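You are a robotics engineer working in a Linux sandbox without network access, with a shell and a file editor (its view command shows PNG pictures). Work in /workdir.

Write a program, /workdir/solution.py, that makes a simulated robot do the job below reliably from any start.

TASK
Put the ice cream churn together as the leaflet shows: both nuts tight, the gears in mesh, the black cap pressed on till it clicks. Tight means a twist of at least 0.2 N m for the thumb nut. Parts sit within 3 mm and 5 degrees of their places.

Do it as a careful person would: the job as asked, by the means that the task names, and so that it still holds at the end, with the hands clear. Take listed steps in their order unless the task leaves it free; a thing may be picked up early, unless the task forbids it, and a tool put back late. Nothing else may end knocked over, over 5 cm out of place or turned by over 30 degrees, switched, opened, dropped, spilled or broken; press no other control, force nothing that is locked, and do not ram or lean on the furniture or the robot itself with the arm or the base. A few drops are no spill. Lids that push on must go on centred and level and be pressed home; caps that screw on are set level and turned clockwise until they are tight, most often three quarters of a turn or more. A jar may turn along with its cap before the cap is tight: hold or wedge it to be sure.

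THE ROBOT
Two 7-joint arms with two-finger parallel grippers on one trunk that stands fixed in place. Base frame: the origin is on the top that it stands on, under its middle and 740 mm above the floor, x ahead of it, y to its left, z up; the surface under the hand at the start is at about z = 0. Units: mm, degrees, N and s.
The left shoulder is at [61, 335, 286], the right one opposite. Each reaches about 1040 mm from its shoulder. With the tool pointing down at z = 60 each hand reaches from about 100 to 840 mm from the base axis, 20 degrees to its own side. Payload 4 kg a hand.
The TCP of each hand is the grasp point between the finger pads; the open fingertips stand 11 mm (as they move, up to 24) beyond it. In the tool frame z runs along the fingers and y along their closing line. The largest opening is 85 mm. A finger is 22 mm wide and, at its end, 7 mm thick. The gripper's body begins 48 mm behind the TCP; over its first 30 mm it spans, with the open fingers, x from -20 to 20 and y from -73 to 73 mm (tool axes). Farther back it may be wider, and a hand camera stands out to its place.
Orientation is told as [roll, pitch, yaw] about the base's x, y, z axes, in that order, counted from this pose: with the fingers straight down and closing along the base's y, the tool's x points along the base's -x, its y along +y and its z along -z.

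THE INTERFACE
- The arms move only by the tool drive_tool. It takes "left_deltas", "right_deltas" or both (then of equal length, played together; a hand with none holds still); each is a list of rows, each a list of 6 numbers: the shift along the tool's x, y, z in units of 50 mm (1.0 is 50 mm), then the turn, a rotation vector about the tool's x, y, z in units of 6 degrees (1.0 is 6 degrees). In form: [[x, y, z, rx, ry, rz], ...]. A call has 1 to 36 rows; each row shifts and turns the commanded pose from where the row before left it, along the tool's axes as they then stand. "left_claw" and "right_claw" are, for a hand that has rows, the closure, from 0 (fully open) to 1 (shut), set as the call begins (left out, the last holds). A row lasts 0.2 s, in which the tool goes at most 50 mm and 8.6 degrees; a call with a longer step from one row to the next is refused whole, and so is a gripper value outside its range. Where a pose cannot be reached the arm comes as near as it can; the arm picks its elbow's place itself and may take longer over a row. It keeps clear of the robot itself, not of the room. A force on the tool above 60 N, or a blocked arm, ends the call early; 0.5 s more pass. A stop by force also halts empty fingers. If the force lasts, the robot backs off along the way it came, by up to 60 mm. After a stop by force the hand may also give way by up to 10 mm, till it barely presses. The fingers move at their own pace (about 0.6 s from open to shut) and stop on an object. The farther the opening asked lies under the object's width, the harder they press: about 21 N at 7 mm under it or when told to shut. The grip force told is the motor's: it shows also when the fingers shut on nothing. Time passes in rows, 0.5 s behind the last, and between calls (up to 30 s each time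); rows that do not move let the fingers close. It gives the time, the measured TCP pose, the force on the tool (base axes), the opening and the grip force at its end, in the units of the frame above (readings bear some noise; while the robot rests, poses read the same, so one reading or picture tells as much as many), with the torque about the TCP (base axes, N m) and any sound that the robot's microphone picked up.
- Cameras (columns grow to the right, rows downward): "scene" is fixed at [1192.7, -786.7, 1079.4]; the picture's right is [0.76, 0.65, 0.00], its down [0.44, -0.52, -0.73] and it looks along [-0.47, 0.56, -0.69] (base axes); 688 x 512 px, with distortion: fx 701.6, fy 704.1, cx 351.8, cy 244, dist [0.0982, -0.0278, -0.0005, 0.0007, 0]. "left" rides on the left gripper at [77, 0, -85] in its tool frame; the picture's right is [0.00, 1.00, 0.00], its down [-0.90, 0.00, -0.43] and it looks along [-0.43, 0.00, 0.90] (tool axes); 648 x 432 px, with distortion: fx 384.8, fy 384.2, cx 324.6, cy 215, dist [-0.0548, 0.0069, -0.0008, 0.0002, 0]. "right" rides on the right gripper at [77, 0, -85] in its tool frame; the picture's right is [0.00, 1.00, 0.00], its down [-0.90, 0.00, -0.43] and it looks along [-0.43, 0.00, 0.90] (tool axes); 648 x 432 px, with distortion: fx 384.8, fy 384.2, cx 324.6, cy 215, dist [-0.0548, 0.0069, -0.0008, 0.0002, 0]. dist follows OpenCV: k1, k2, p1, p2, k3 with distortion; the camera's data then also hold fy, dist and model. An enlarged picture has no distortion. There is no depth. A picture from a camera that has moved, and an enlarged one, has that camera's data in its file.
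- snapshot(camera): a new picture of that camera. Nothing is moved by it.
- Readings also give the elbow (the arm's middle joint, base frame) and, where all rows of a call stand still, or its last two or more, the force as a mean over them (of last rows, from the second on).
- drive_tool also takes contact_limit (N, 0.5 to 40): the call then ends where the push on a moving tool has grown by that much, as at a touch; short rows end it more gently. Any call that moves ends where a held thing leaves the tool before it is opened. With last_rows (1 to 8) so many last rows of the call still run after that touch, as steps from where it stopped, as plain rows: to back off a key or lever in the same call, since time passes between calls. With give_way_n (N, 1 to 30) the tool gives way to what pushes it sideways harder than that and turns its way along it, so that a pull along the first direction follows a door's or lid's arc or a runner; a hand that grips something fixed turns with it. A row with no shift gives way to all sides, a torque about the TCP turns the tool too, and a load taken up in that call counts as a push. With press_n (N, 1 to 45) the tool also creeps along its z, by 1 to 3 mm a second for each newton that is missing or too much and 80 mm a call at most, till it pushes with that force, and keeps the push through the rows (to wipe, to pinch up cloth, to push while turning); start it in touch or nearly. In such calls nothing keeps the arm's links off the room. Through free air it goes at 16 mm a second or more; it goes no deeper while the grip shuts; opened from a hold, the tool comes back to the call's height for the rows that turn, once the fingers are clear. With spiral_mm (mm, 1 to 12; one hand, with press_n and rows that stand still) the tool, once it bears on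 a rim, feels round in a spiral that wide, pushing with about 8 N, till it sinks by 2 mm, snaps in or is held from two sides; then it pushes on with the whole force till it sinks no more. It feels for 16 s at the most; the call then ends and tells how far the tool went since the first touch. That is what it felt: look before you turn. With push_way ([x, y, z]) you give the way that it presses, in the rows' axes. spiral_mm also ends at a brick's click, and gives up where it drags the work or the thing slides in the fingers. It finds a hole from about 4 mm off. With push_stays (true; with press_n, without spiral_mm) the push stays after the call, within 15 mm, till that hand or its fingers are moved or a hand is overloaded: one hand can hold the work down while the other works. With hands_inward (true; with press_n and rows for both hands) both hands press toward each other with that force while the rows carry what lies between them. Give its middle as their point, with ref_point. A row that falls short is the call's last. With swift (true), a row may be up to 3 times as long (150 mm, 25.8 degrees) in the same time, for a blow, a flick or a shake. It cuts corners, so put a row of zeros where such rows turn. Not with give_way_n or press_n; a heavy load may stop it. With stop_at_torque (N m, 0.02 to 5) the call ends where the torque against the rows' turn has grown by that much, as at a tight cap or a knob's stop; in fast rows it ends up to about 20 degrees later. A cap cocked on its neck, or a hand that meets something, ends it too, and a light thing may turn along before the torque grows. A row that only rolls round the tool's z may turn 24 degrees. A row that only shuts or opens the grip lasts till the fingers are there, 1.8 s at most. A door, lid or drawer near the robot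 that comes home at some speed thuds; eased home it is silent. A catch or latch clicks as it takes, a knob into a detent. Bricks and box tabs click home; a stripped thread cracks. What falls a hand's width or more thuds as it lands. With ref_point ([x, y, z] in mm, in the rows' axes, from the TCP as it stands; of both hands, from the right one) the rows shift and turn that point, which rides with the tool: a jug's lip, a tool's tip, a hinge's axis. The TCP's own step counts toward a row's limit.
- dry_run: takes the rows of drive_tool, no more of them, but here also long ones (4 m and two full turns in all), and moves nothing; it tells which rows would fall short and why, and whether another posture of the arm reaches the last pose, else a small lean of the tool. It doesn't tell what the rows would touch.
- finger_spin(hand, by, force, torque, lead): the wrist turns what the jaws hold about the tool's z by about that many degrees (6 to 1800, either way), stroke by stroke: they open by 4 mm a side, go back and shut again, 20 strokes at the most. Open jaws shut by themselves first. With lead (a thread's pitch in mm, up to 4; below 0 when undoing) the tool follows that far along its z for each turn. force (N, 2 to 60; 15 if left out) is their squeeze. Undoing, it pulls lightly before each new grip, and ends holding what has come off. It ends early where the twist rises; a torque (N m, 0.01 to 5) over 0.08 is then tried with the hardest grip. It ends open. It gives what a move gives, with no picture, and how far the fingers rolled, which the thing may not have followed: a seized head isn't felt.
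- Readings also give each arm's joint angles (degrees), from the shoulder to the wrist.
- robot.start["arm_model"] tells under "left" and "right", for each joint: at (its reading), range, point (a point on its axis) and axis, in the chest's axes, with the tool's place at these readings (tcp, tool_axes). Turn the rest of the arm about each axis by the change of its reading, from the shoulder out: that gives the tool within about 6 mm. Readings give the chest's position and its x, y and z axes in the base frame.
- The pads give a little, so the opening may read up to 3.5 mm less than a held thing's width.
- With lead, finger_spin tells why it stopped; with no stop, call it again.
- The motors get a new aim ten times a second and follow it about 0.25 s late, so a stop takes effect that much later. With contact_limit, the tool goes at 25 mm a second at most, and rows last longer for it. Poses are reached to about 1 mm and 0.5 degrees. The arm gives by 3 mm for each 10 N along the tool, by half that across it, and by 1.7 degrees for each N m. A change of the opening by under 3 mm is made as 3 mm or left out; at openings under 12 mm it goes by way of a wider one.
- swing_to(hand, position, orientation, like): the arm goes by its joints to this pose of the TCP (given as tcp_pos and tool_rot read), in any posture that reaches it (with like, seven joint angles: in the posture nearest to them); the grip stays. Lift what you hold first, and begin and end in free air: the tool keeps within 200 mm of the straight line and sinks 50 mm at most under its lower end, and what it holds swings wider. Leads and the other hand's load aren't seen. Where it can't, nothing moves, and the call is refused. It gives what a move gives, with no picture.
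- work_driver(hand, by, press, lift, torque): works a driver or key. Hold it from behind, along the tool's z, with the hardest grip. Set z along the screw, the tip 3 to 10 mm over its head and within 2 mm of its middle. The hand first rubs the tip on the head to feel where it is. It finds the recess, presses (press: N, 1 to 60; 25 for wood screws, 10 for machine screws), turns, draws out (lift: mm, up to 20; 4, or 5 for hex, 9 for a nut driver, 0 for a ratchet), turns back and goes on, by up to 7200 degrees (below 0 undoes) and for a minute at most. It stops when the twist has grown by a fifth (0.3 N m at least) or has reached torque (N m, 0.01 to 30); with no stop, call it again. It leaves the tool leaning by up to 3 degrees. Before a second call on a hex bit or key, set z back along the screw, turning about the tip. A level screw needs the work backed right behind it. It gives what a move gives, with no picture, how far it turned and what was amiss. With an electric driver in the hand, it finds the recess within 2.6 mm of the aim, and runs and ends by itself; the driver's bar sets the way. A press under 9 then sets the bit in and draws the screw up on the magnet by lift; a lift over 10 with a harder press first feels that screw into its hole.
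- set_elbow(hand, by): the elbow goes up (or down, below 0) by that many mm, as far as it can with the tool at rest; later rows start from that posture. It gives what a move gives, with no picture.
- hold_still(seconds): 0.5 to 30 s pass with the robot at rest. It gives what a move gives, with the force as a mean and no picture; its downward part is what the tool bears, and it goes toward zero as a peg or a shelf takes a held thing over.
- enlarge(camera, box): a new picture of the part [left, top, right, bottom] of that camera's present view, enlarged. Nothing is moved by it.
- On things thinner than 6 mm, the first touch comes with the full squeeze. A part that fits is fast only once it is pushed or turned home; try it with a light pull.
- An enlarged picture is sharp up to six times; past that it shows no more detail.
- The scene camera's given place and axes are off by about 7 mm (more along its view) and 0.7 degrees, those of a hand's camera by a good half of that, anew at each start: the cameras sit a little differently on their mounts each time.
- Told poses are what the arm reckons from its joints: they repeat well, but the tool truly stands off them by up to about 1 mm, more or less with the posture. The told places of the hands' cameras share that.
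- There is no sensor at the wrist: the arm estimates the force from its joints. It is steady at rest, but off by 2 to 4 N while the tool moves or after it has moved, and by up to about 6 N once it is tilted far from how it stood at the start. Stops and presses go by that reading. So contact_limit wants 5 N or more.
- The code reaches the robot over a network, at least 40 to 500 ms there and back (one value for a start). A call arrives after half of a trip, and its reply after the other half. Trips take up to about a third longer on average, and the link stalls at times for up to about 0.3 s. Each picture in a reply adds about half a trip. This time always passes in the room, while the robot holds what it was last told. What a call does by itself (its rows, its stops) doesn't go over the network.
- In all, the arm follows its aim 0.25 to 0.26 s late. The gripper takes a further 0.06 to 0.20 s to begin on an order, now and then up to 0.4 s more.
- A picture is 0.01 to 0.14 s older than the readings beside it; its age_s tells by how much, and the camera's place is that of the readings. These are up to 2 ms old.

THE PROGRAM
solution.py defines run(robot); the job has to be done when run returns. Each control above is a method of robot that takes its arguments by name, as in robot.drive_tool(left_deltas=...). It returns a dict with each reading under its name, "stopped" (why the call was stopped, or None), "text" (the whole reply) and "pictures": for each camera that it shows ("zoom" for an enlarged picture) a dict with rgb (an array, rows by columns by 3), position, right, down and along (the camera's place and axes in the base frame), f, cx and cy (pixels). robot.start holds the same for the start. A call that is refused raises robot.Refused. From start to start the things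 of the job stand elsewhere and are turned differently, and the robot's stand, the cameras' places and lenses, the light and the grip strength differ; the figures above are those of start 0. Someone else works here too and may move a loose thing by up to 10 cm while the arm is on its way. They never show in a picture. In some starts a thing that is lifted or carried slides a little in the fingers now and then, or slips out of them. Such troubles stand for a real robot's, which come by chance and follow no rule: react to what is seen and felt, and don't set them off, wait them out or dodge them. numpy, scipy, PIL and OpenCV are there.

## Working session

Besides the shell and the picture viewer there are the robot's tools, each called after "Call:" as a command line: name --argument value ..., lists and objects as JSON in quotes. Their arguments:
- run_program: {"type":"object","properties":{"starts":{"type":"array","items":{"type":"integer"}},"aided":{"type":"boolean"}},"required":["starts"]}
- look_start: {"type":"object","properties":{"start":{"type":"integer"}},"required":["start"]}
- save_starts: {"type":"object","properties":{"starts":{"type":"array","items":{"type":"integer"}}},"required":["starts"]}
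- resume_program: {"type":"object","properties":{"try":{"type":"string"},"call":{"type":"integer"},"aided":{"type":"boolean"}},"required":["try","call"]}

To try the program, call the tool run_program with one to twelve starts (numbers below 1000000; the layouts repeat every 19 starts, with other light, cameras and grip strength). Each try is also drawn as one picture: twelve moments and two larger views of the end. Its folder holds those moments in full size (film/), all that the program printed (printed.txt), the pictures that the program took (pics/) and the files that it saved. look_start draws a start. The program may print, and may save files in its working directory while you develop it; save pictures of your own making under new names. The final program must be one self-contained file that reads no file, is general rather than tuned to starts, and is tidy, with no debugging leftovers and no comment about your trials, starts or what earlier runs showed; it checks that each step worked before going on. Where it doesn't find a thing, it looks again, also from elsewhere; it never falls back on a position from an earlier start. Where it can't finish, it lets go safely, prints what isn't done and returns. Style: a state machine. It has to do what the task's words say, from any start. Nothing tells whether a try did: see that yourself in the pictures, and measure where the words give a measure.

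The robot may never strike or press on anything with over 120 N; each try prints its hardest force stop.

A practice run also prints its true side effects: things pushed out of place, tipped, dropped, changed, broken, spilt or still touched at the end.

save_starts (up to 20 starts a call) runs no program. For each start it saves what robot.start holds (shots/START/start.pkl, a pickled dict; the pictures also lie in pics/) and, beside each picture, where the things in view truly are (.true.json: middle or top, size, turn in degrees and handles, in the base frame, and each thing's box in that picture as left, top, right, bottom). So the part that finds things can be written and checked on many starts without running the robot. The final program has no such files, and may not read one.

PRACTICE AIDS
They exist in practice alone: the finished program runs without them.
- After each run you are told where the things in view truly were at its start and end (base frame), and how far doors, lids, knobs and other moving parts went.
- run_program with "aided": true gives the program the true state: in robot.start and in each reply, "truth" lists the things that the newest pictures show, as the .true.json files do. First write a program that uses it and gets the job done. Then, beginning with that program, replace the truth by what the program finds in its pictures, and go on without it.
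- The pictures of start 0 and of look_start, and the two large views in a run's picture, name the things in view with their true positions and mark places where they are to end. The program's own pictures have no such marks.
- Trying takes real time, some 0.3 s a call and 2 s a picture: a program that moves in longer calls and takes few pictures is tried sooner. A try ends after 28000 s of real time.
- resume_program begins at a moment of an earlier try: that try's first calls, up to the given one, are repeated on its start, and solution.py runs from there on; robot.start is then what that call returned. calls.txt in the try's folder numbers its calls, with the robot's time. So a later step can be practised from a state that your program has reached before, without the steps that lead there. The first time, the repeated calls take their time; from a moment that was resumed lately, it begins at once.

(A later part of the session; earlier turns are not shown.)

```bash
cd /workdir/dev; wc -l src/*.py *.py; cat src/a_geometry.py src/b_parts.py
```

```text
  212 src/a_geometry.py
  256 src/b_parts.py
  228 src/c_vision.py
  171 src/d_hand.py
  285 src/e_room.py
   47 collect.py
   17 d1.py
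   35 d2.py
   27 d3.py
   17 d4.py
   12 d5.py
  157 dims.py
   30 ex1.py
   34 ex2.py
   43 ex3.py
   62 ex_lib.py
   56 harness.py
   13 lib.py
   16 mont.py
   11 t1.py
 1729 total
"""Assembles the ice cream churn as its leaflet shows. Units: mm, degrees, N."""
import functools
import itertools

import cv2
import numpy as np
from scipy.spatial import cKDTree
from scipy.spatial.transform import Rotation

# ---------------------------------------------------------------- geometry

X, Y, Z = np.eye(3)


def unit(v):
    v = np.asarray(v, float)
    return v / max(np.linalg.norm(v), 1e-12)


def turn(axis, degrees):
    return cv2.Rodrigues(unit(axis) * np.radians(degrees))[0]


def turn_vector(rotation):
    """The rotation vector of a rotation matrix, in degrees."""
    return Rotation.from_matrix(rotation).as_rotvec(degrees=True)


def angle_between(a, b):
    return float(np.degrees(np.arccos(np.clip(unit(a) @ unit(b), -1, 1))))


def turn_onto(a, b):
    """The smallest rotation that takes direction a to direction b."""
    axis = np.cross(a, b)
    if np.linalg.norm(axis) < 1e-9:
        axis = np.cross(a, X if abs(unit(a)[0]) < 0.9 else Y)
    return turn(axis, angle_between(a, b))


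def pose(position=(0, 0, 0), rotation=np.eye(3)):
    result = np.eye(4)
    result[:3, :3] = rotation
    result[:3, 3] = position
    return result


def upright(position, yaw=0.0):
    return pose(position, turn(Z, yaw))


def inverse(frame):
    return pose(-frame[:3, :3].T @ frame[:3, 3], frame[:3, :3].T)


def transform(frame, points):
    return np.asarray(points, float) @ frame[:3, :3].T + frame[:3, 3]


def shifted(frame, offset):
    """The frame moved by an offset given in base axes."""
    return pose(frame[:3, 3] + offset, frame[:3, :3])


def spun(frame, degrees):
    """The frame turned about its own z axis."""
    return frame @ upright((0, 0, 0), degrees)


def yaw_of(frame):
    return float(np.degrees(np.arctan2(frame[1, 0], frame[0, 0])))


def tilt_of(frame):
    return angle_between(frame[:3, 2], Z)


def wrap(degrees, period=360.0):
    return (degrees + period / 2) % period - period / 2


def heading(degrees):
    return np.array([np.cos(np.radians(degrees)), np.sin(np.radians(degrees)), 0.0])


def gap(a, b):
    return float(np.linalg.norm(a[:3, 3] - b[:3, 3]))


def twist_between(a, b):
    return float(np.linalg.norm(turn_vector(a[:3, :3].T @ b[:3, :3])))


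def blend(a, b, share):
    """The pose that lies this share of the straight way from a to b."""
    vector = turn_vector(a[:3, :3].T @ b[:3, :3]) * share
    return pose(a[:3, 3] + (b[:3, 3] - a[:3, 3]) * share, a[:3, :3] @ turn(vector, np.linalg.norm(vector)))


def circle(radius, count, phase=0.0, centre=(0, 0)):
    angles = np.radians(phase) + np.arange(count) * 2 * np.pi / count
    return np.column_stack([np.cos(angles), np.sin(angles)]) * radius + centre


def thinned(points, pitch):
    return points[np.unique(np.floor(points / pitch), axis=0, return_index=True)[1]]


def grid(*spans):
    """Offsets on a grid; each span is (half width, pitch)."""
    return np.array(list(itertools.product(*(np.arange(-int(half / pitch), int(half / pitch) + 1) * pitch
                                             for half, pitch in spans))), float)


class Shape:
    """A rigid thing as a mesh. It gives the edges that a camera sees and a cloud of surface points."""

    def __init__(self, spacing):
        self.spacing = spacing
        self.vertices, self.faces, self.lines = [], [], []

    def solid(self, vertices, faces, crease=25.0, drawn=True):
        """Adds faces that run anticlockwise seen from outside. Edges bent more than crease show as lines."""
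        vertices = np.asarray(vertices, float)
        first = len(self.vertices)
        self.vertices += list(vertices)
        open_sides = {}
        for face in faces:
            corners = vertices[face]
            normal = unit(np.cross(corners - corners[0], np.roll(corners, -1, 0) - corners[0]).sum(0))
            self.faces += [(first + face[0], first + a, first + b) for a, b in zip(face[1:], face[2:])]
            for a, b in zip(face, face[1:] + face[:1]):
                other = open_sides.pop((b, a), None)
                if other is None:
                    open_sides[a, b] = normal
                elif drawn and other @ normal < 0.99999:
                    self.lines.append((first + a, first + b, normal, other, angle_between(normal, other) > crease))
        return self

    def lathe(self, profile, count=48, centre=(0, 0), **options):
        """A body of revolution; the (radius, z) profile runs outward along the bottom, then up."""
        vertices, rings = [], []
        for radius, z in profile:
            points = circle(radius, count if radius else 1, 0, centre)
            rings.append([len(vertices) + i % len(points) for i in range(count)])
            vertices += [(x, y, z) for x, y in points]
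        faces = [list(dict.fromkeys([low[i - 1], low[i], high[i], high[i - 1]]))
                 for low, high in zip(rings, rings[1:]) for i in range(count)]
        return self.solid(vertices, faces, **options)

    def prism(self, outline, bottom, top, strip=False, frame=np.eye(4), **options):
        """An upright prism. Its ends are fans round the middle, or strips for a bent outline."""
        count = len(outline)
        middle = np.mean(outline, 0)
        vertices = [(x, y, z) for z in (bottom, top) for x, y in [*outline, middle]]
        up = count + 1
        faces = [[i, (i + 1) % count, up + (i + 1) % count, up + i] for i in range(count)]
        if strip:
            ends = [[i, i + 1, count - 2 - i, count - 1 - i] for i in range(count // 2 - 1)]
        else:
            ends = [[i, (i + 1) % count, count] for i in range(count)]
        faces += [end[::-1] for end in ends] + [[up + i for i in end] for end in ends]
        return self.solid(transform(frame, vertices), faces, **options)

    def box(self, low, high, **options):
        outline = [(low[0], low[1]), (high[0], low[1]), (high[0], high[1]), (low[0], high[1])]
        return self.prism(outline, low[2], high[2], **options)

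    def mark(self, points, normal, closed=True):
        """A line on a face, such as the rim of a hole."""
        first, count = len(self.vertices), len(points)
        self.vertices += list(np.asarray(points, float))
        normal = unit(normal)
        self.lines += [(first + i, first + (i + 1) % count, normal, normal, True) for i in range(count - 1 + closed)]
        return self

    def hole(self, outline, z, facing=1):
        return self.mark([(x, y, z) for x, y in outline], Z * facing)

    def done(self):
        self.vertices = np.array(self.vertices)
        self.triangles = self.vertices[np.array(self.faces)]
        ends = np.array([line[:2] for line in self.lines])
        lengths = np.linalg.norm(self.vertices[ends[:, 1]] - self.vertices[ends[:, 0]], axis=1)
        counts = np.maximum(1, np.round(lengths / self.spacing)).astype(int)
        index = np.repeat(np.arange(len(ends)), counts)
        self.ends = ends[index]
        self.shares = np.concatenate([(np.arange(n) + 0.5) / n for n in counts])[:, None]
        start, end = self.vertices[self.ends[:, 0]], self.vertices[self.ends[:, 1]]
        self.points = start + (end - start) * self.shares
        self.steps = (end - start) / counts[index, None]
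        self.sides = np.array([line[2:4] for line in self.lines])[index]
        self.creased = np.array([line[4] for line in self.lines])[index]
        self.middle = (self.vertices.min(0) + self.vertices.max(0)) / 2
        self.radius = float(np.linalg.norm(self.vertices - self.middle, axis=1).max())
        self.cloud = np.vstack([self.points[self.creased], self._surface_points(2 * self.spacing)])
        self.sparse = thinned(self.cloud, max(self.radius / 8, 3.0))
        return self

    def _surface_points(self, pitch):
        random = np.random.default_rng(0)
        a, b, c = self.triangles.transpose(1, 0, 2)
        areas = np.linalg.norm(np.cross(b - a, c - a), axis=1) / 2
        index = random.choice(len(a), int(4 * areas.sum() / pitch ** 2), p=areas / areas.sum())
        weights = random.dirichlet(np.ones(3), len(index))
        return thinned(np.vstack([self.vertices, np.einsum("nk,nkj->nj", weights, self.triangles[index])]), pitch)

    def contour(self, eye):
        """Indices of the edge points that face an eye given in the shape's own frame."""
        facing = np.einsum("nkj,nj->nk", self.sides, eye - self.points) > 0
        return np.flatnonzero(np.where(self.creased, facing[:, 0] | facing[:, 1], facing[:, 0] != facing[:, 1]))



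# ---------------------------------------------------------------- the gripper and the kit

DOWN = np.diag([-1.0, 1.0, -1.0])
CAMERA_MOUNT = pose((77, 0, -84.7), turn(Y, -25.5) @ turn(Z, 90))
FULL_OPENING = 85.2
BOARD_TOP = 11.0
BOARD_MIDDLE, BOARD_HALF = np.array([0.0, -30.0]), np.array([400.0, 150.0])
STUD_X, PIN_Y = 88.0, 42.3


def fingertip(opening):
    """How far the fingertips stand beyond the TCP; the linkage moves them out as it shuts."""
    return np.sqrt(57.5 ** 2 - (opening / 2 - 5.7) ** 2) - 33.0


@functools.lru_cache(maxsize=256)
def gripper_boxes(opening):
    """The half of the hand on the tool's +y side as boxes: their frames and half sizes, the finger first."""
    half, tip = opening / 2, fingertip(opening)
    knuckle, heel = np.array([half + 7.5, tip - 44.5]), np.array([half + 25.5, tip - 51.0])
    boxes = []
    for low, high in (((-11, half, tip - 37.4), (11, half + 6.7, tip)),
                      ((-8, half + 6, tip - 42), (8, half + 11.8, tip - 7.5))):
        boxes.append((pose(np.add(low, high) / 2), np.subtract(high, low) / 2))
    for start, end, half_width in ((knuckle, heel, 13.5), (knuckle, (13.2, -77.5), 19.0),
                                   (heel, (np.interp(opening, (0, 45, 85), (55.5, 61.5, 62)),
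                                           np.interp(opening, (0, 45, 85), (-63.8, -75, -87.6))), 14.0)):
        along = np.subtract(end, start)
        boxes.append((pose((0, *(start + along / 2)), turn(X, np.degrees(np.arctan2(along[1], along[0])))),
                      np.array([half_width, np.linalg.norm(along) / 2 + 5.5, 6.5])))
    for low, high in (((-15, 0, -100), (15, 40, -49)), ((-54, 0, -125), (94, 17, -83)),
                      ((-38, 0, -150), (38, 38, -100)), ((-48, 0, -360), (48, 48, -150))):
        boxes.append((pose(np.add(low, high) / 2), np.subtract(high, low) / 2))
    return np.array([box[0] for box in boxes]), np.array([box[1] for box in boxes])


@functools.lru_cache(maxsize=256)
def gripper_corners(opening):
    signs = np.array(list(itertools.product((-1, 1), repeat=3)))
    corners = np.vstack([transform(frame, signs * half) for frame, half in zip(*gripper_boxes(opening))])
    return np.vstack([corners, corners * (1, -1, 1)])


def gripper_gap(points, opening, most=30.0):
    """The least distance from the hand to points given in the tool frame; below 0 inside it."""
    points = np.column_stack([points[:, 0], np.abs(points[:, 1]), points[:, 2]])
    points = points[(np.abs(points[:, 0] - 20) < 74 + most) & (points[:, 1] < 75 + most) & (points[:, 2] < 25 + most)]
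    least = most
    for frame, half in zip(*gripper_boxes(round(opening))):
        outside = np.abs((points - frame[:3, 3]) @ frame[:3, :3]) - half
        outside = outside[np.maximum(np.maximum(outside[:, 0], outside[:, 1]), outside[:, 2]) < least]
        if len(outside):
            distances = np.linalg.norm(np.maximum(outside, 0), axis=1) + np.minimum(outside.max(1), 0)
            least = min(least, float(distances.min()))
    return least


@functools.lru_cache(maxsize=64)
def finger_shape(opening):
    """Both fingers, roughly: what they hide from the hand's camera."""
    shape = Shape(6.0)
    frames, halves = gripper_boxes(opening)
    for side, (frame, half) in itertools.product((0, 180), zip(frames[:5], halves[:5] + 0.4)):
        shape.box(-half, half, frame=upright((0, 0, 0), side) @ frame)
    return shape.done()


def pad_shape(opening):
    """Both finger pads, exactly: the mark by which a hand's camera is calibrated."""
    shape, tip = Shape(1.0), fingertip(opening)
    corner = circle(4.8, 24, 0, (6.12, tip - 4.8))[:7]
    outline = [(-10.92, tip - 37.33), (10.92, tip - 37.33), *corner, *corner[::-1] * (-1, 1)]
    for side in (1, -1):
        shape.prism(outline, opening / 2, opening / 2 + 6.64, frame=pose((0, 0, 0), turn(Z, 90 + 90 * side) @ turn(X, 90)))
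        seam = side * (opening / 2 + 1.57)
        shape.mark([(10.92, seam, tip - 37.33), (10.92, seam, tip - 4.8)], X, closed=False)
    return shape.done()


def toothed(count, flank):
    """A gear's outline with a tooth on its x axis; flank lists (radius, half thickness) from root to tip."""
    tooth = np.array([(r, -half) for r, half in flank] + flank[::-1])
    return np.vstack([tooth @ turn(Z, 360 * k / count)[:2, :2].T for k in range(count)])


def pail_shape():
    shape = Shape(2.5).lathe([(0, 0), (85, 0), (85, 105), (78.8, 105), (76.7, 103), (76.7, 12), (46.9, 12),
                              (46.9, 25.8), (44.6, 25.8), (42.6, 24.1), (42.6, 12), (0, 12)], crease=15)
    for yaw in (0, 90, 180, 270):
        shape.box((46.2, -2.9, 12), (76.7, 2.9, 84.5), frame=upright((0, 0, 0), yaw))
    for side in (1, -1):
        shape.box((78.9, -11.8, 60), (98, 11.8, 149.8), frame=upright((0, 0, 0), 90 - 90 * side))
        shape.lathe([(0, 149.8), (3, 149.8), (3, 166.8), (2, 168), (0, 168)], 16, (side * STUD_X, 0))
    return shape.done()


def board_shape():
    """The board under the pail, with the bridge's rests and the paddle's holder, in the pail's frame."""
    shape = Shape(4.0).box((*(BOARD_MIDDLE - BOARD_HALF), -BOARD_TOP), (*(BOARD_MIDDLE + BOARD_HALF), 0))
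    for y in (-75, 15):
        shape.box((133, y - 5, 0), (177, y + 5, 10), drawn=False)
    shape.lathe([(0, 0), (9, 0), (9, 22), (0, 22)], 16, (265, 55)).done()
    rim = np.any(np.abs(shape.cloud[:, :2] - BOARD_MIDDLE) > BOARD_HALF - 0.1, axis=1)
    shape.cloud = shape.cloud[(shape.cloud[:, 2] > 1) | rim]
    return shape


def leaflet_shape():
    shape = Shape(6.0).box((-210, 0, 0), (210, 2, 304), frame=pose((0, -96, 2), turn(X, -30)))
    for x in (-130, 130):
        shape.prism([(-90, 2), (90, 2), (30, 208)], x - 1, x + 1, frame=pose((0, 0, 0), turn(Z, 90) @ turn(X, 90)), drawn=False)
    return shape.box((-210, -94, 0), (210, 96, 2)).done()


def canister_shape():
    return Shape(2.0).lathe([(0, 0), (42, 0), (42, 115), (38.8, 115), (38.8, 5), (11.2, 5), (11.2, 16.5),
                             (7.4, 16.5), (4.3, 13), (4.3, 5), (0, 5)]).done()


def block_shape():
    """A freezer block; its origin lies under the knob and its x axis points away from the canister."""
    outer = [74.8 * heading(angle)[:2] for angle in np.linspace(-41.3, 41.3, 13)]
    inner = [49.1 * heading(angle)[:2] for angle in np.linspace(39.1, -39.1, 13)]
    shape = Shape(2.0).prism(np.array(outer + inner) - (62, 0), 0, 83, strip=True)
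    return shape.lathe([(0, 83), (8.8, 83), (8.8, 103), (7.2, 105), (0, 105)], 24).done()


def paddle_shape():
    shape = Shape(1.2).lathe([(0, 0), (2.5, 0), (4, 2), (4, 144.8), (0, 144.8)], 16)
    shape.prism(circle(2.8 * 2 ** 0.5, 4, 45), 144.8, 164.6)
    for yaw in (0, 180):
        shape.box((30.5, -2.3, 25), (36.5, 2.3, 95), frame=upright((0, 0, 0), yaw))
        for z in (25, 54.5, 84):
            shape.box((4, -2.3, z), (30.5, 2.3, z + 11), frame=upright((0, 0, 0), yaw))
    return shape.done()


def lid_shape():
    shape = Shape(1.5).lathe([(0, 0), (36, 0), (38, 7), (44, 7), (44, 11), (13, 11), (13, 27), (0, 27)])
    return shape.hole(circle(4.65, 24), 27).done()


def bridge_shape():
    shape = Shape(1.5).box((-102, -14, 0), (102, 14, 10)).box((-13, 14, 0), (13, 56, 10))
    for x, radius in ((-STUD_X, 3.55), (0, 4.8), (STUD_X, 3.55)):
        shape.hole(circle(radius, 20, 0, (x, 0)), 10).hole(circle(radius, 20, 0, (x, 0)), 0, -1)
    return shape.lathe([(0, 10), (4, 10), (4, 28.2), (2.3, 30), (0, 30)], 20, (0, PIN_Y)).done()


def nut_shape():
    shape = Shape(0.8).prism(circle(13, 12), 5, 15, crease=40).hole(circle(3.3, 12), 15)
    return shape.lathe([(0, 0), (7, 0), (7, 5), (0, 5)], 24).hole(circle(4.4, 24), 0, -1).done()


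def gear_shape():
    shape = Shape(0.8).prism(toothed(12, [(9.2, 1.53), (12, 1.23), (14, 0.53)]), 0, 9)
    shape.lathe([(0, 9), (8, 9), (8, 20.5), (7.5, 21), (0, 21)], 24, crease=50)
    return shape.hole(circle(3 * 2 ** 0.5, 4, 45), 21).hole(circle(3 * 2 ** 0.5, 4, 45), 0, -1).done()


def crank_shape():
    shape = Shape(1.5).prism(toothed(30, [(27.3, 1.56), (30, 1.29), (32, 0.55)]), 0, 9)
    shape.hole(circle(4.2, 24), 9).hole(circle(4.2, 24), 0, -1)
    return shape.lathe([(0, 9), (6, 9), (6, 36.8), (4, 40), (0, 40)], 20, (20, 0)).done()


def cap_shape():
    shape = Shape(0.6).lathe([(0, 0), (7.5, 0), (7.5, 14), (4, 17), (0, 17)], 32)
    return shape.hole(circle(4.2, 24), 0, -1).done()


class Pinch:
    """A stretch of a part, from z = low to high, that is this wide along each of the closing yaws."""

    def __init__(self, width, low, high, yaws, centre=(0, 0), radius=0.0, cost=0.0):
        self.width, self.low, self.high, self.cost = width, low, high, cost
        self.frames = np.array([upright((*centre, 0), yaw - 90) @ upright((0, radius, (low + high) / 2), flip)
                                for yaw in yaws for flip in ((0, 180) if radius else (0,))])

    def grips(self):
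        """The tool's poses in the part's frame, and for each: width, slant from the part's axis,
        how far the pads sit to the side, and a cost that grows as the pads cover less of the stretch."""
        length = self.high - self.low
        stretch, tools, notes = np.linspace(-length, length, 25) / 2, [], []
        for slant in range(-165, 181, 15):
            rotation = turn(Y, slant) @ DOWN
            for reach, side in itertools.product((-2, 0, 2, 4, 6, 9, 12), (-8, -5, -2.5, 0, 2.5, 5, 8)):
                depth, across = reach - stretch * rotation[2, 2], np.abs(stretch * rotation[2, 0] - side)
                cover = np.count_nonzero((depth > 0.4) & (across < 10.6) & (across - depth < 8.3)) / 25 * length
                if cover >= 3.5:
                    cost = 4 * max(1 - cover / min(length, 16), 0) + 0.12 * abs(side) + 0.15 * max(4 - reach, 0)
                    tools.append(pose(rotation @ (side, 0, reach - fingertip(self.width)), rotation))
                    notes.append((self.width, abs(slant), abs(side), self.cost + cost))
        return (self.frames[:, None] @ np.array(tools)).reshape(-1, 4, 4), np.tile(notes, (len(self.frames), 1))


class Kind:
    """What a part is, how it may be held and lie, and where it goes. Heights count from the pail's foot."""

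    def __init__(self, name, shape, tint, period, pinches, seat, entry, slant=30, rests=(0,), push=8.0):
        self.name, self.shape, self.tint, self.pinches = name, shape, tint, pinches
        self.period = period  # the turn about its axis after which it looks the same; 0 if round
        self.seat, self.entry = seat, entry  # its foot when home, and when it first meets what takes it
        self.slant = slant  # how far the tool may lean from its axis while it is put in
        self.rests = rests  # tilts at which it may be set down to be taken anew
        self.push = push

    def grips(self):
        tools, notes = zip(*(pinch.grips() for pinch in self.pinches))
        return np.concatenate(tools), *np.concatenate(notes).T

    def can_pinch(self, grip, width):
        """Whether the fingers of this grip meet nothing else of the part."""
        points = transform(inverse(grip), self.shape.cloud)
        return all(gripper_gap(points + (0, 0, back), min(width + extra, 85), 2) > 0.4
                   for extra, back in ((3, 0), (9, 0), (9, 15)))


ROUND = range(0, 360, 15)
CANISTER = Kind("canister", canister_shape(), "steel", 0, [Pinch(5, 91, 115, range(0, 360, 20), radius=39.6)],
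                seat=12, entry=105)
BLOCK = Kind("freezer block", block_shape(), "blue", 360, [Pinch(17.6, 84, 103, ROUND)], seat=12, entry=115, slant=45)
PADDLE = Kind("paddle", paddle_shape(), "cream", 180,
              [Pinch(5.6, 145, 165, range(0, 360, 90)), Pinch(8, 122, 144, range(0, 360, 30), cost=1.5)],
              seat=17, entry=120, slant=60)
LID = Kind("lid", lid_shape(), "white", 0, [Pinch(26, 11, 27, ROUND)], seat=120, entry=182, push=15.0)
BRIDGE = Kind("bridge", bridge_shape(), "red", 360,
              [Pinch(70, 0, 10, (90, 270), (0, 21)), *(Pinch(28, 0, 10, (90, 270), (x, 0), cost=1.5) for x in (-30, 30))],
              seat=150, entry=182)
NUT = Kind("thumb nut", nut_shape(), "brass", 30, [Pinch(25.1, 5, 15, range(15, 360, 30))],
           seat=160, entry=168, slant=0, rests=(0, 90, 100))
GEAR = Kind("small gear", gear_shape(), "brass", 90,
            [Pinch(16, 9, 21, ROUND), Pinch(27.3, 0, 9, range(15, 360, 30), cost=1.0)],
            seat=160, entry=182, slant=15, rests=(0, 15, 30, 115))
CRANK = Kind("crank gear", crank_shape(), "grey", 360,
             [Pinch(63.8, 0, 9, range(6, 360, 12)), Pinch(12, 17, 37, ROUND, (20, 0), cost=1.5)],
             seat=160, entry=181, slant=15)
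CAP = Kind("black cap", cap_shape(), "black", 0, [Pinch(15, 0, 14, ROUND)], seat=169, entry=180, slant=0,
           rests=(0, 90))
LEAFLET_ORDER = [CANISTER, BLOCK, BLOCK, BLOCK, BLOCK, PADDLE, LID, BRIDGE, NUT, NUT, GEAR, CRANK, CAP]
PAIL = Kind("pail", pail_shape(), "green", 180, [], 0, 0)
BOARD = Kind("board", board_shape(), None, 360, [], 0, 0)
LEAFLET = Kind("leaflet", leaflet_shape(), "white", 360, [], 0, 0)


class Thing:
    """One thing in the room; its frame is None while its place is unknown."""

    def __init__(self, kind, frame=None):
        self.kind, self.shape, self.frame = kind, kind.shape, frame
        self.home = False

    def middle(self):
        return transform(self.frame, self.shape.middle)
```

```bash
cd /workdir/dev; cat src/c_vision.py src/d_hand.py
```

```text
# ---------------------------------------------------------------- pictures and edge fitting


def hidden(points, triangles, slack=0.4):
    """Which points lie behind a triangle; both are given in the camera's frame."""
    a, b, c = triangles.transpose(1, 0, 2)
    normals = np.cross(b - a, c - a)
    offsets = (normals * a).sum(1)
    front = offsets < 0
    a, b, c, normals, offsets = a[front], b[front], c[front], normals[front], offsets[front]
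    rays = (points * (1 - slack / np.linalg.norm(points, axis=1))[:, None]).astype(np.float32)
    result = rays @ normals.T.astype(np.float32) < offsets - 0.03 * np.linalg.norm(normals, axis=1)
    for u, v in ((a, b), (b, c), (c, a)):
        result &= rays @ np.cross(u, v).T.astype(np.float32) <= 0
    return result.any(1)


class Camera:
    """An ideal camera at a pose, with the things known to stand in its way as (shape, frame) pairs."""

    def __init__(self, frame, focal=385.0, centre=(324, 216), size=(648, 432), blockers=()):
        self.focal, self.centre, self.size = float(focal), np.array(centre, float), np.array(size)
        self.blockers = list(blockers)
        self.place(frame)

    def place(self, frame):
        self.frame, self.from_base, self.eye = frame, inverse(frame), frame[:3, 3]

    def pixels(self, camera_points):
        return camera_points[..., :2] / np.maximum(camera_points[..., 2:], 1.0) * self.focal + self.centre

    def project(self, points):
        return self.pixels(transform(self.from_base, points))

    def inside(self, pixels, margin=2):
        return np.all((pixels >= margin) & (pixels <= self.size - 1 - margin), axis=-1)

    def at_height(self, pixels, z):
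        """Where the rays through these pixels meet the level z."""
        flat = (np.asarray(pixels, float) - self.centre) / self.focal
        rays = np.concatenate([flat, np.ones(flat.shape[:-1] + (1,))], -1) @ self.frame[:3, :3].T
        return self.eye + rays * ((z - self.eye[2]) / np.minimum(rays[..., 2:], -1e-3))

    def blocked(self, camera_points, others=()):
        result = np.zeros(len(camera_points), bool)
        for shape, frame in [*self.blockers, *others]:
            placed = self.from_base @ frame
            middle = transform(placed, shape.middle)
            rays = camera_points / np.linalg.norm(camera_points, axis=1)[:, None]
            near = np.linalg.norm(np.cross(rays, middle), axis=1) < shape.radius
            if near.any():
                result[near] |= hidden(camera_points[near], transform(placed, shape.triangles))
        return result

    def edges(self, shape, frame, others=()):
        """Indices of the shape's edge points that this view shows."""
        placed = self.from_base @ frame
        index = shape.contour(inverse(placed)[:3, 3])
        points = transform(placed, shape.points[index])
        keep = (points[:, 2] > 20) & self.inside(self.pixels(points), 3)
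        index, points = index[keep], points[keep]
        return index[~self.blocked(points, [(shape, frame), *others])]

    def trace(self, shape, frame, index):
        """For edge points: their place in the camera's frame, pixel, normal and length in the picture."""
        placed = self.from_base @ frame
        points = transform(placed, shape.points[index])
        pixels = self.pixels(points)
        along = self.pixels(points + shape.steps[index] @ placed[:3, :3].T) - pixels
        lengths = np.linalg.norm(along, axis=1) + 1e-9
        return points, pixels, along[:, ::-1] * (1, -1) / lengths[:, None], lengths


class View(Camera):
    """An undistorted picture; correction is the camera's true pose in the frame of its told pose."""

    def __init__(self, picture, correction=np.eye(4), blockers=()):
        axes = Rotation.from_matrix(np.column_stack([picture["right"], picture["down"], picture["along"]]))
        self.told, self.rgb = pose(picture["position"], axes.as_matrix()), picture["rgb"]
        size = self.rgb.shape[1::-1]
        super().__init__(self.told @ correction, picture["f"], (picture["cx"], picture["cy"]), size, blockers)
        if picture.get("dist") is not None:
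            lens = np.array([[self.focal, 0, self.centre[0]], [0, picture["fy"], self.centre[1]], [0, 0, 1]])
            ideal = lens.copy()
            ideal[1, 1] = self.focal
            maps = cv2.initUndistortRectifyMap(lens, np.array(picture["dist"], float), None, ideal, size, cv2.CV_32FC1)
            self.rgb = cv2.remap(self.rgb, *maps, cv2.INTER_CUBIC, borderMode=cv2.BORDER_REPLICATE)
        tone = cv2.GaussianBlur((self.rgb.astype(np.float32) / 255 + 0.02) ** 0.8 * 255, (0, 0), 0.9)
        self.slopes = [cv2.Sobel(tone, cv2.CV_32F, dx, 1 - dx, scale=1 / 8) for dx in (1, 0)]
        self.grain = float(np.percentile(np.linalg.norm(self.slopes[0], axis=2)[::4, ::4], 35))
        self._maps = {}

    def _saturate(self, slope):
        return slope ** 2 / (slope ** 2 + (1.5 + 2.5 * self.grain) ** 2)

    def nearest_edges(self, pixels, normals, reach):
        """For each pixel, the offset along its normal to the likeliest edge, and that edge's clearness."""
        offsets = np.arange(-int(reach) - 2, int(reach) + 3, dtype=np.float32)
        probes = (pixels[:, None] + normals[:, None] * offsets[:, None]).astype(np.float32)
        gx, gy = (cv2.remap(slope, probes[..., 0], probes[..., 1], cv2.INTER_LINEAR) for slope in self.slopes)
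        nx, ny = normals.T.astype(np.float32)[:, :, None, None]
        across = np.linalg.norm(gx * nx + gy * ny, axis=2)
        along = np.linalg.norm(gx * ny - gy * nx, axis=2)
        before, here, after = across[:, :-2], across[:, 1:-1], across[:, 2:]
        clear = self._saturate(np.maximum(here - 1.5 * along[:, 1:-1], 0)) * ((here >= before) & (here > after))
        best = np.argmax(clear * here ** 0.25 * np.exp(-(offsets[1:-1] / (reach + 0.5)) ** 2), axis=1)
        rows = np.arange(len(best))
        before, here, after = before[rows, best], here[rows, best], after[rows, best]
        fraction = 0.5 * (before - after) / np.minimum(before - 2 * here + after, -1e-6)
        return offsets[1:-1][best] + np.clip(fraction, -0.5, 0.5), clear[rows, best]

    def edge_maps(self, reach):
        """For eight directions of the normal: how clear and near an edge is at each pixel."""
        if reach not in self._maps:
            gx, gy = self.slopes
            kernel = cv2.getStructuringElement(cv2.MORPH_ELLIPSE, (2 * int(reach * 0.6) + 1,) * 2)
            maps = []
            for angle in np.arange(8) * np.pi / 8:
                nx, ny = float(np.cos(angle)), float(np.sin(angle))
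                slope = np.linalg.norm(gx * nx + gy * ny, axis=2) - np.linalg.norm(gx * ny - gy * nx, axis=2)
                clear = cv2.dilate(self._saturate(np.maximum(slope, 0) * 0.7), kernel)
                clear = cv2.GaussianBlur(clear, (0, 0), reach * 0.45)
                maps.append(clear - 0.5 * cv2.blur(clear, (8 * reach + 1,) * 2))
            self._maps[reach] = np.array(maps, np.float16)
        return self._maps[reach]


def nudged(frame, centre, step):
    """The frame after a small shift and a small turn (radians) about a centre."""
    rotation = cv2.Rodrigues(np.asarray(step[3:], float))[0]
    return pose(rotation @ (frame[:3, 3] - centre) + centre + step[:3], rotation @ frame[:3, :3])


def edge_rows(view, shape, frame, index, reach):
    """Matches edge points to the picture: their places, pixel gradients (base frame), misses and weights."""
    points, pixels, normals, lengths = view.trace(shape, frame, index)
    misses, clear = view.nearest_edges(pixels, normals, reach)
    depth = points[:, 2:]
    gradients = np.column_stack([normals, -(normals * points[:, :2] / depth).sum(1)]) * view.focal / depth
    weights = clear * np.minimum(lengths, 12) / 12
    return transform(view.frame, points), gradients @ view.frame[:3, :3].T, misses, weights


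def robust_step(jacobian, misses, weights, stiffness, pull):
    """A Gauss-Newton step that discounts outliers; the prior's stiffness pulls the step toward pull."""
    step = np.zeros(jacobian.shape[1])
    for _ in range(4):
        trust = weights / (1 + (misses - jacobian @ step) ** 2) ** 2
        normal = jacobian.T @ (jacobian * trust[:, None]) + stiffness
        step = np.linalg.solve(normal, jacobian.T @ (trust * misses) + stiffness @ pull)
    return step


def fit_together(sights, frame, reaches, shift=(20, 20, 20), swivel=(20, 20, 20), prior=None, axes=np.eye(3)):
    """Refines the pose that the shapes share on the pictures' edges; sights are (shape, view) pairs.

    The reaches are search distances in mm, coarse to fine. shift (mm) and swivel (degrees) tell how far
    the pose may stray from the prior along and about the given axes."""
    prior, middle = frame if prior is None else prior, sights[0][0].middle
    both = np.kron(np.eye(2), axes)
    stiffness = both @ np.diag(1 / np.concatenate([shift, np.radians(swivel)]) ** 2) @ both.T
    for reach in reaches:
        indices = [view.edges(shape, frame) for shape, view in sights]
        for _ in range(2):
            centre = transform(frame, middle)
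            rows = []
            for (shape, view), index in zip(sights, indices):
                if len(index):
                    pixel_reach = np.clip(reach * view.focal / np.linalg.norm(centre - view.eye), 1.5, 45)
                    points, gradients, misses, weights = edge_rows(view, shape, frame, index, pixel_reach)
                    jacobian = np.hstack([gradients, np.cross(points - centre, gradients)])
                    scale = max(0.35 * pixel_reach, 0.6)
                    rows.append((jacobian / scale, misses / scale, weights))
            if not rows:
                return frame
            pull = np.concatenate([transform(prior, middle) - centre,
                                   np.radians(turn_vector(prior[:3, :3] @ frame[:3, :3].T))])
            frame = nudged(frame, centre, robust_step(*(np.concatenate(part) for part in zip(*rows)), stiffness, pull))
    return frame


def fit(shape, frame, views, reaches, *limits, **options):
    return fit_together([(shape, view) for view in views], frame, reaches, *limits, **options)


def agreement(shape, frame, views, tolerance=0.25):
    """The share of the shape's visible edges that the pictures confirm, and their length in mm."""
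    confirmed = total = 0.0
    for view in views:
        index = view.edges(shape, frame)
        if len(index):
            points, pixels, normals, lengths = view.trace(shape, frame, index)
            scale = view.focal / np.median(points[:, 2])
            allowed = max(tolerance * scale, 1.0)
            misses, clear = view.nearest_edges(pixels, normals, 1.5 * allowed)
            confirmed += (lengths * clear * np.exp(-0.5 * (misses / allowed) ** 2)).sum() / scale
            total += lengths.sum() / scale
    return confirmed / max(total, 1e-9), confirmed


def scan(shape, frame, views, offsets, reach, most=160):
    """How well the edges match for each shift of the pose; reach (mm) is the miss still tolerated."""
    scores, total = np.zeros(len(offsets)), 1e-9
    for view in views:
        index = view.edges(shape, frame)
        if len(index) < 8:
            continue
        points, _, normals, lengths = view.trace(shape, frame, index)
        scale = view.focal / np.median(points[:, 2])
        chosen = np.searchsorted(np.cumsum(lengths), (np.arange(most) + 0.5) / most * lengths.sum())
        bins = np.round(np.arctan2(normals[chosen, 1], normals[chosen, 0]) * 8 / np.pi).astype(int) % 8
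        maps = view.edge_maps(int(min((2, 3, 4, 6, 9, 13, 19), key=lambda n: abs(n - reach * scale))))
        moved = points[chosen].astype(np.float32) + (offsets @ view.frame[:3, :3]).astype(np.float32)[:, None]
        pixels = np.clip(view.pixels(moved) + 0.5, 0, view.size - 1).astype(int)
        scores += maps[bins, pixels[..., 1], pixels[..., 0]].mean(1, np.float32) * lengths.sum() / scale
        total += lengths.sum() / scale
    return scores / total, total



def peaks(places, scores, count, apart):
    """The best-scoring places that lie some way apart."""
    chosen, scores = [], np.array(scores, float)
    while len(chosen) < count and np.isfinite(scores).any():
        chosen.append(places[np.argmax(scores)])
        scores[np.linalg.norm(places - chosen[-1], axis=1) < apart] = -np.inf
    return chosen


# ---------------------------------------------------------------- arms

UPPER_ARM, FOREARM, WRIST = 420.8, 314.3, 309.5


class Trouble(Exception):
    """A step didn't go as planned."""


class Slipped(Trouble):
    """The held part has left the fingers."""


def attitude(tool):
    """A tool's lean from straight down, as a rotation vector, and its yaw."""
    lean = turn_onto(-Z, tool[:3, 2])
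    return np.append(turn_vector(lean), yaw_of(lean.T @ tool[:3, :3] @ DOWN))


def tool_at(position, lean_and_yaw):
    lean = lean_and_yaw[:3]
    return pose(position, turn(lean, np.linalg.norm(lean)) @ turn(Z, lean_and_yaw[3]) @ DOWN)


class Hand:
    """One arm with its gripper and camera."""

    def __init__(self, robot, side):
        self.robot, self.side, self.sign = robot, side, 1 if side == "left" else -1
        self.shoulder = np.add(robot.start["chest position"], robot.start["arm_model"][side]["point"][1])
        self.correction = np.eye(4)
        self.load = None  # the thing in the fingers
        self.hold = None  # its pose in the tool frame
        self._read(robot.start)
        self.tool = self.told

    def _read(self, reply):
        def reading(name):
            return np.array(reply[f"{self.side}_{name}"], float)

        self.reply = reply
        rotation = Rotation.from_euler("xyz", reading("tool_rot"), degrees=True).as_matrix()
        self.told = pose(reading("tcp_pos"), rotation @ DOWN)
        self.width, self.force, self.elbow = float(reading("width")), reading("wrist_force"), reading("elbow")
        self.roll = -self.sign * reading("joint angles")[6]

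    def call(self, control, **arguments):
        """Runs a control of the robot that leaves the tool at a place known only from the readings."""
        self._read(getattr(self.robot, control)(**arguments))
        self.tool = self.told
        return self.reply

    def posture(self, tools):
        """With the elbow up: the wrist's distance from the shoulder, its bend and roll, and the elbow's place."""
        axes = tools[..., :3, :3]
        reach = tools[..., :3, 3] - WRIST * axes[..., 2] - self.shoulder
        span = np.linalg.norm(reach, axis=-1, keepdims=True)
        along = np.minimum((span ** 2 + UPPER_ARM ** 2 - FOREARM ** 2) / (2 * span), UPPER_ARM)
        up = Z - reach * reach[..., 2:] / span ** 2
        elbow = reach / span * along + up / np.linalg.norm(up, axis=-1, keepdims=True) * np.sqrt(UPPER_ARM ** 2 - along ** 2)
        x, y, z = np.moveaxis(np.einsum("...ij,...i->...j", axes, reach - elbow), -1, 0)
        return span[..., 0], np.degrees(np.arctan2(np.hypot(x, y), z)), np.degrees(np.arctan2(y, x)), elbow + self.shoulder

    def strain(self, tools):
        """A cost that grows toward the arm's limits and is infinite past them."""
        span, bend, roll, _ = self.posture(tools)
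        across = -self.sign * tools[..., 1, 3]
        nearness = np.array([(span - 660) / 62, (360 - span) / 80, (bend - 92) / 19, (35 - bend) / 20,
                             (np.abs(roll) - 120) / 40, (across - 100) / 200])
        return np.where(nearness.max(0) > 1, np.inf, (np.maximum(nearness, 0) ** 2).sum(0))

    def drive(self, poses, opening=None, **options):
        """Goes through the poses, one a row. Returns why it was stopped, if it was."""
        if opening is not None:
            options[f"{self.side}_claw"] = float(np.clip(1 - opening / FULL_OPENING, 0, 1))
        for first in range(0, len(poses), 36):
            chunk = poses[first:first + 36]
            steps = [inverse(a) @ b for a, b in zip([self.tool, *chunk], chunk)]
            rows = [np.concatenate([step[:3, 3] / 50, turn_vector(step[:3, :3]) / 6]).tolist() for step in steps]
            stopped = self.call("drive_tool", **{f"{self.side}_deltas": rows}, **options)["stopped"]
            if self.load and (opening is None or opening < 1):
                self.check_load()
            if stopped:
                return stopped
            if any("out of reach" in key for key in self.reply) and gap(self.told, chunk[-1]) + twist_between(self.told, chunk[-1]) > 5:
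                raise Trouble(f"the {self.side} arm can't reach")
            if gap(self.told, chunk[-1]) < 3 and twist_between(self.told, chunk[-1]) < 1.5 and "press_n" not in options:
                self.tool = chunk[-1]
        return None

    def check_load(self):
        if self.width < 1.5:
            thing, self.load = self.load, None
            thing.frame = None
            raise Slipped(f"the {thing.kind.name} slipped out of the fingers")

    def follow(self, path, pace=40.0, opening=None, **options):
        """Follows straight lines through the poses, easing in and out, at no more than pace mm a row."""
        path = [self.tool, *path]
        rows = np.cumsum([0] + [max(gap(a, b) / pace, twist_between(a, b) / 7.5, 1e-6) for a, b in zip(path, path[1:])])
        count = int(np.ceil(rows[-1])) + (2 if rows[-1] > 1 else 0)
        speeds = np.minimum(np.minimum(np.arange(count), np.arange(count)[::-1]) / 3 + 0.34, 1)
        places = np.interp(np.cumsum(speeds) / speeds.sum() * rows[-1], rows, np.arange(len(path)))
        poses = [blend(path[min(int(t), len(path) - 2)], path[min(int(t), len(path) - 2) + 1], t - min(int(t), len(path) - 2))
                 for t in places]
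        return self.drive(poses + [path[-1]], opening, **options)

    def move(self, path, pace=40.0, opening=None):
        """A move through free air."""
        stopped = self.follow(path, pace, opening)
        if stopped:
            raise Trouble(f"the {self.side} arm was stopped: {stopped}")

    def feel_to(self, goal, limit=7.0):
        """A slow straight move that ends at a touch. Tells whether it touched."""
        return bool(self.follow([goal], 5.0, contact_limit=limit))

    def set_opening(self, opening):
        self.drive([self.tool], opening)

    def raise_elbow(self):
        sag = self.posture(self.told)[3][2] - self.elbow[2]
        if sag > 12:
            tool = self.tool
            self.call("set_elbow", hand=self.side, by=float(sag + 10))
            self.tool = tool if gap(tool, self.told) < 3 else self.told

    def camera(self, tool, blockers=()):
        """The hand's camera as it would stand at a pose of the tool."""
        own = [(finger_shape(round(self.width)), tool)]
        if self.load:
            own.append((self.load.shape, tool @ self.hold))
        return Camera(tool @ CAMERA_MOUNT @ self.correction, blockers=[*own, *blockers])

    def look(self, target=None, span=None, blockers=()):
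        """A picture: the whole view, or enlarged so that it shows span mm round the target."""
        if target is None:
            picture = self.robot.snapshot(camera=self.side)["pictures"][self.side]
        else:
            camera = self.camera(self.tool)
            half = np.clip(camera.focal * span / 2 / np.linalg.norm(target - camera.eye), 34, 216) * np.array([1.5, 1])
            middle = np.clip(camera.project(target), half, camera.size - half)
            box = [int(round(n)) for n in (*(middle - half), *(middle + half))]
            picture = self.robot.enlarge(camera=self.side, box=box)["pictures"]["zoom"]
        view = View(picture, self.correction)
        self.tool = view.told @ inverse(CAMERA_MOUNT)
        view.blockers = self.camera(self.tool, blockers).blockers
        return view

    def calibrate(self):
        """Finds how the camera truly sits from the pads that it sees. Returns how well they then match."""
        self.correction = np.eye(4)
        self.set_opening(FULL_OPENING)
        sights = [(pad_shape(self.width), self.look(transform(self.tool, (0, y, -4)), 50)) for y in (46, -46)]
        self.set_opening(34)
        self.drive([self.tool] * 2)
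        sights.append((pad_shape(self.width), self.look(transform(self.tool, (0, 0, 5)), 50)))
        for _, view in sights:
            view.place(CAMERA_MOUNT)
            view.blockers = []
        offsets = grid((9, 1), (9, 1), (12, 1.5)) @ CAMERA_MOUNT[:3, :3].T
        scores = sum(scan(shape, np.eye(4), [view], offsets, 0.8)[0] for shape, view in sights)
        results = []
        for offset in peaks(offsets, scores, 3, 2.5):
            frame = fit_together(sights, pose(offset), (1.5, 1, 0.7, 0.5, 0.4, 0.3), (4, 4, 4), (0.5, 0.5, 0.5))
            results.append((np.mean([agreement(shape, frame, [view], 0.12)[0] for shape, view in sights]), frame))
        match, frame = max(results, key=lambda result: result[0])
        self.correction = inverse(CAMERA_MOUNT) @ inverse(frame) @ CAMERA_MOUNT
        return match
```

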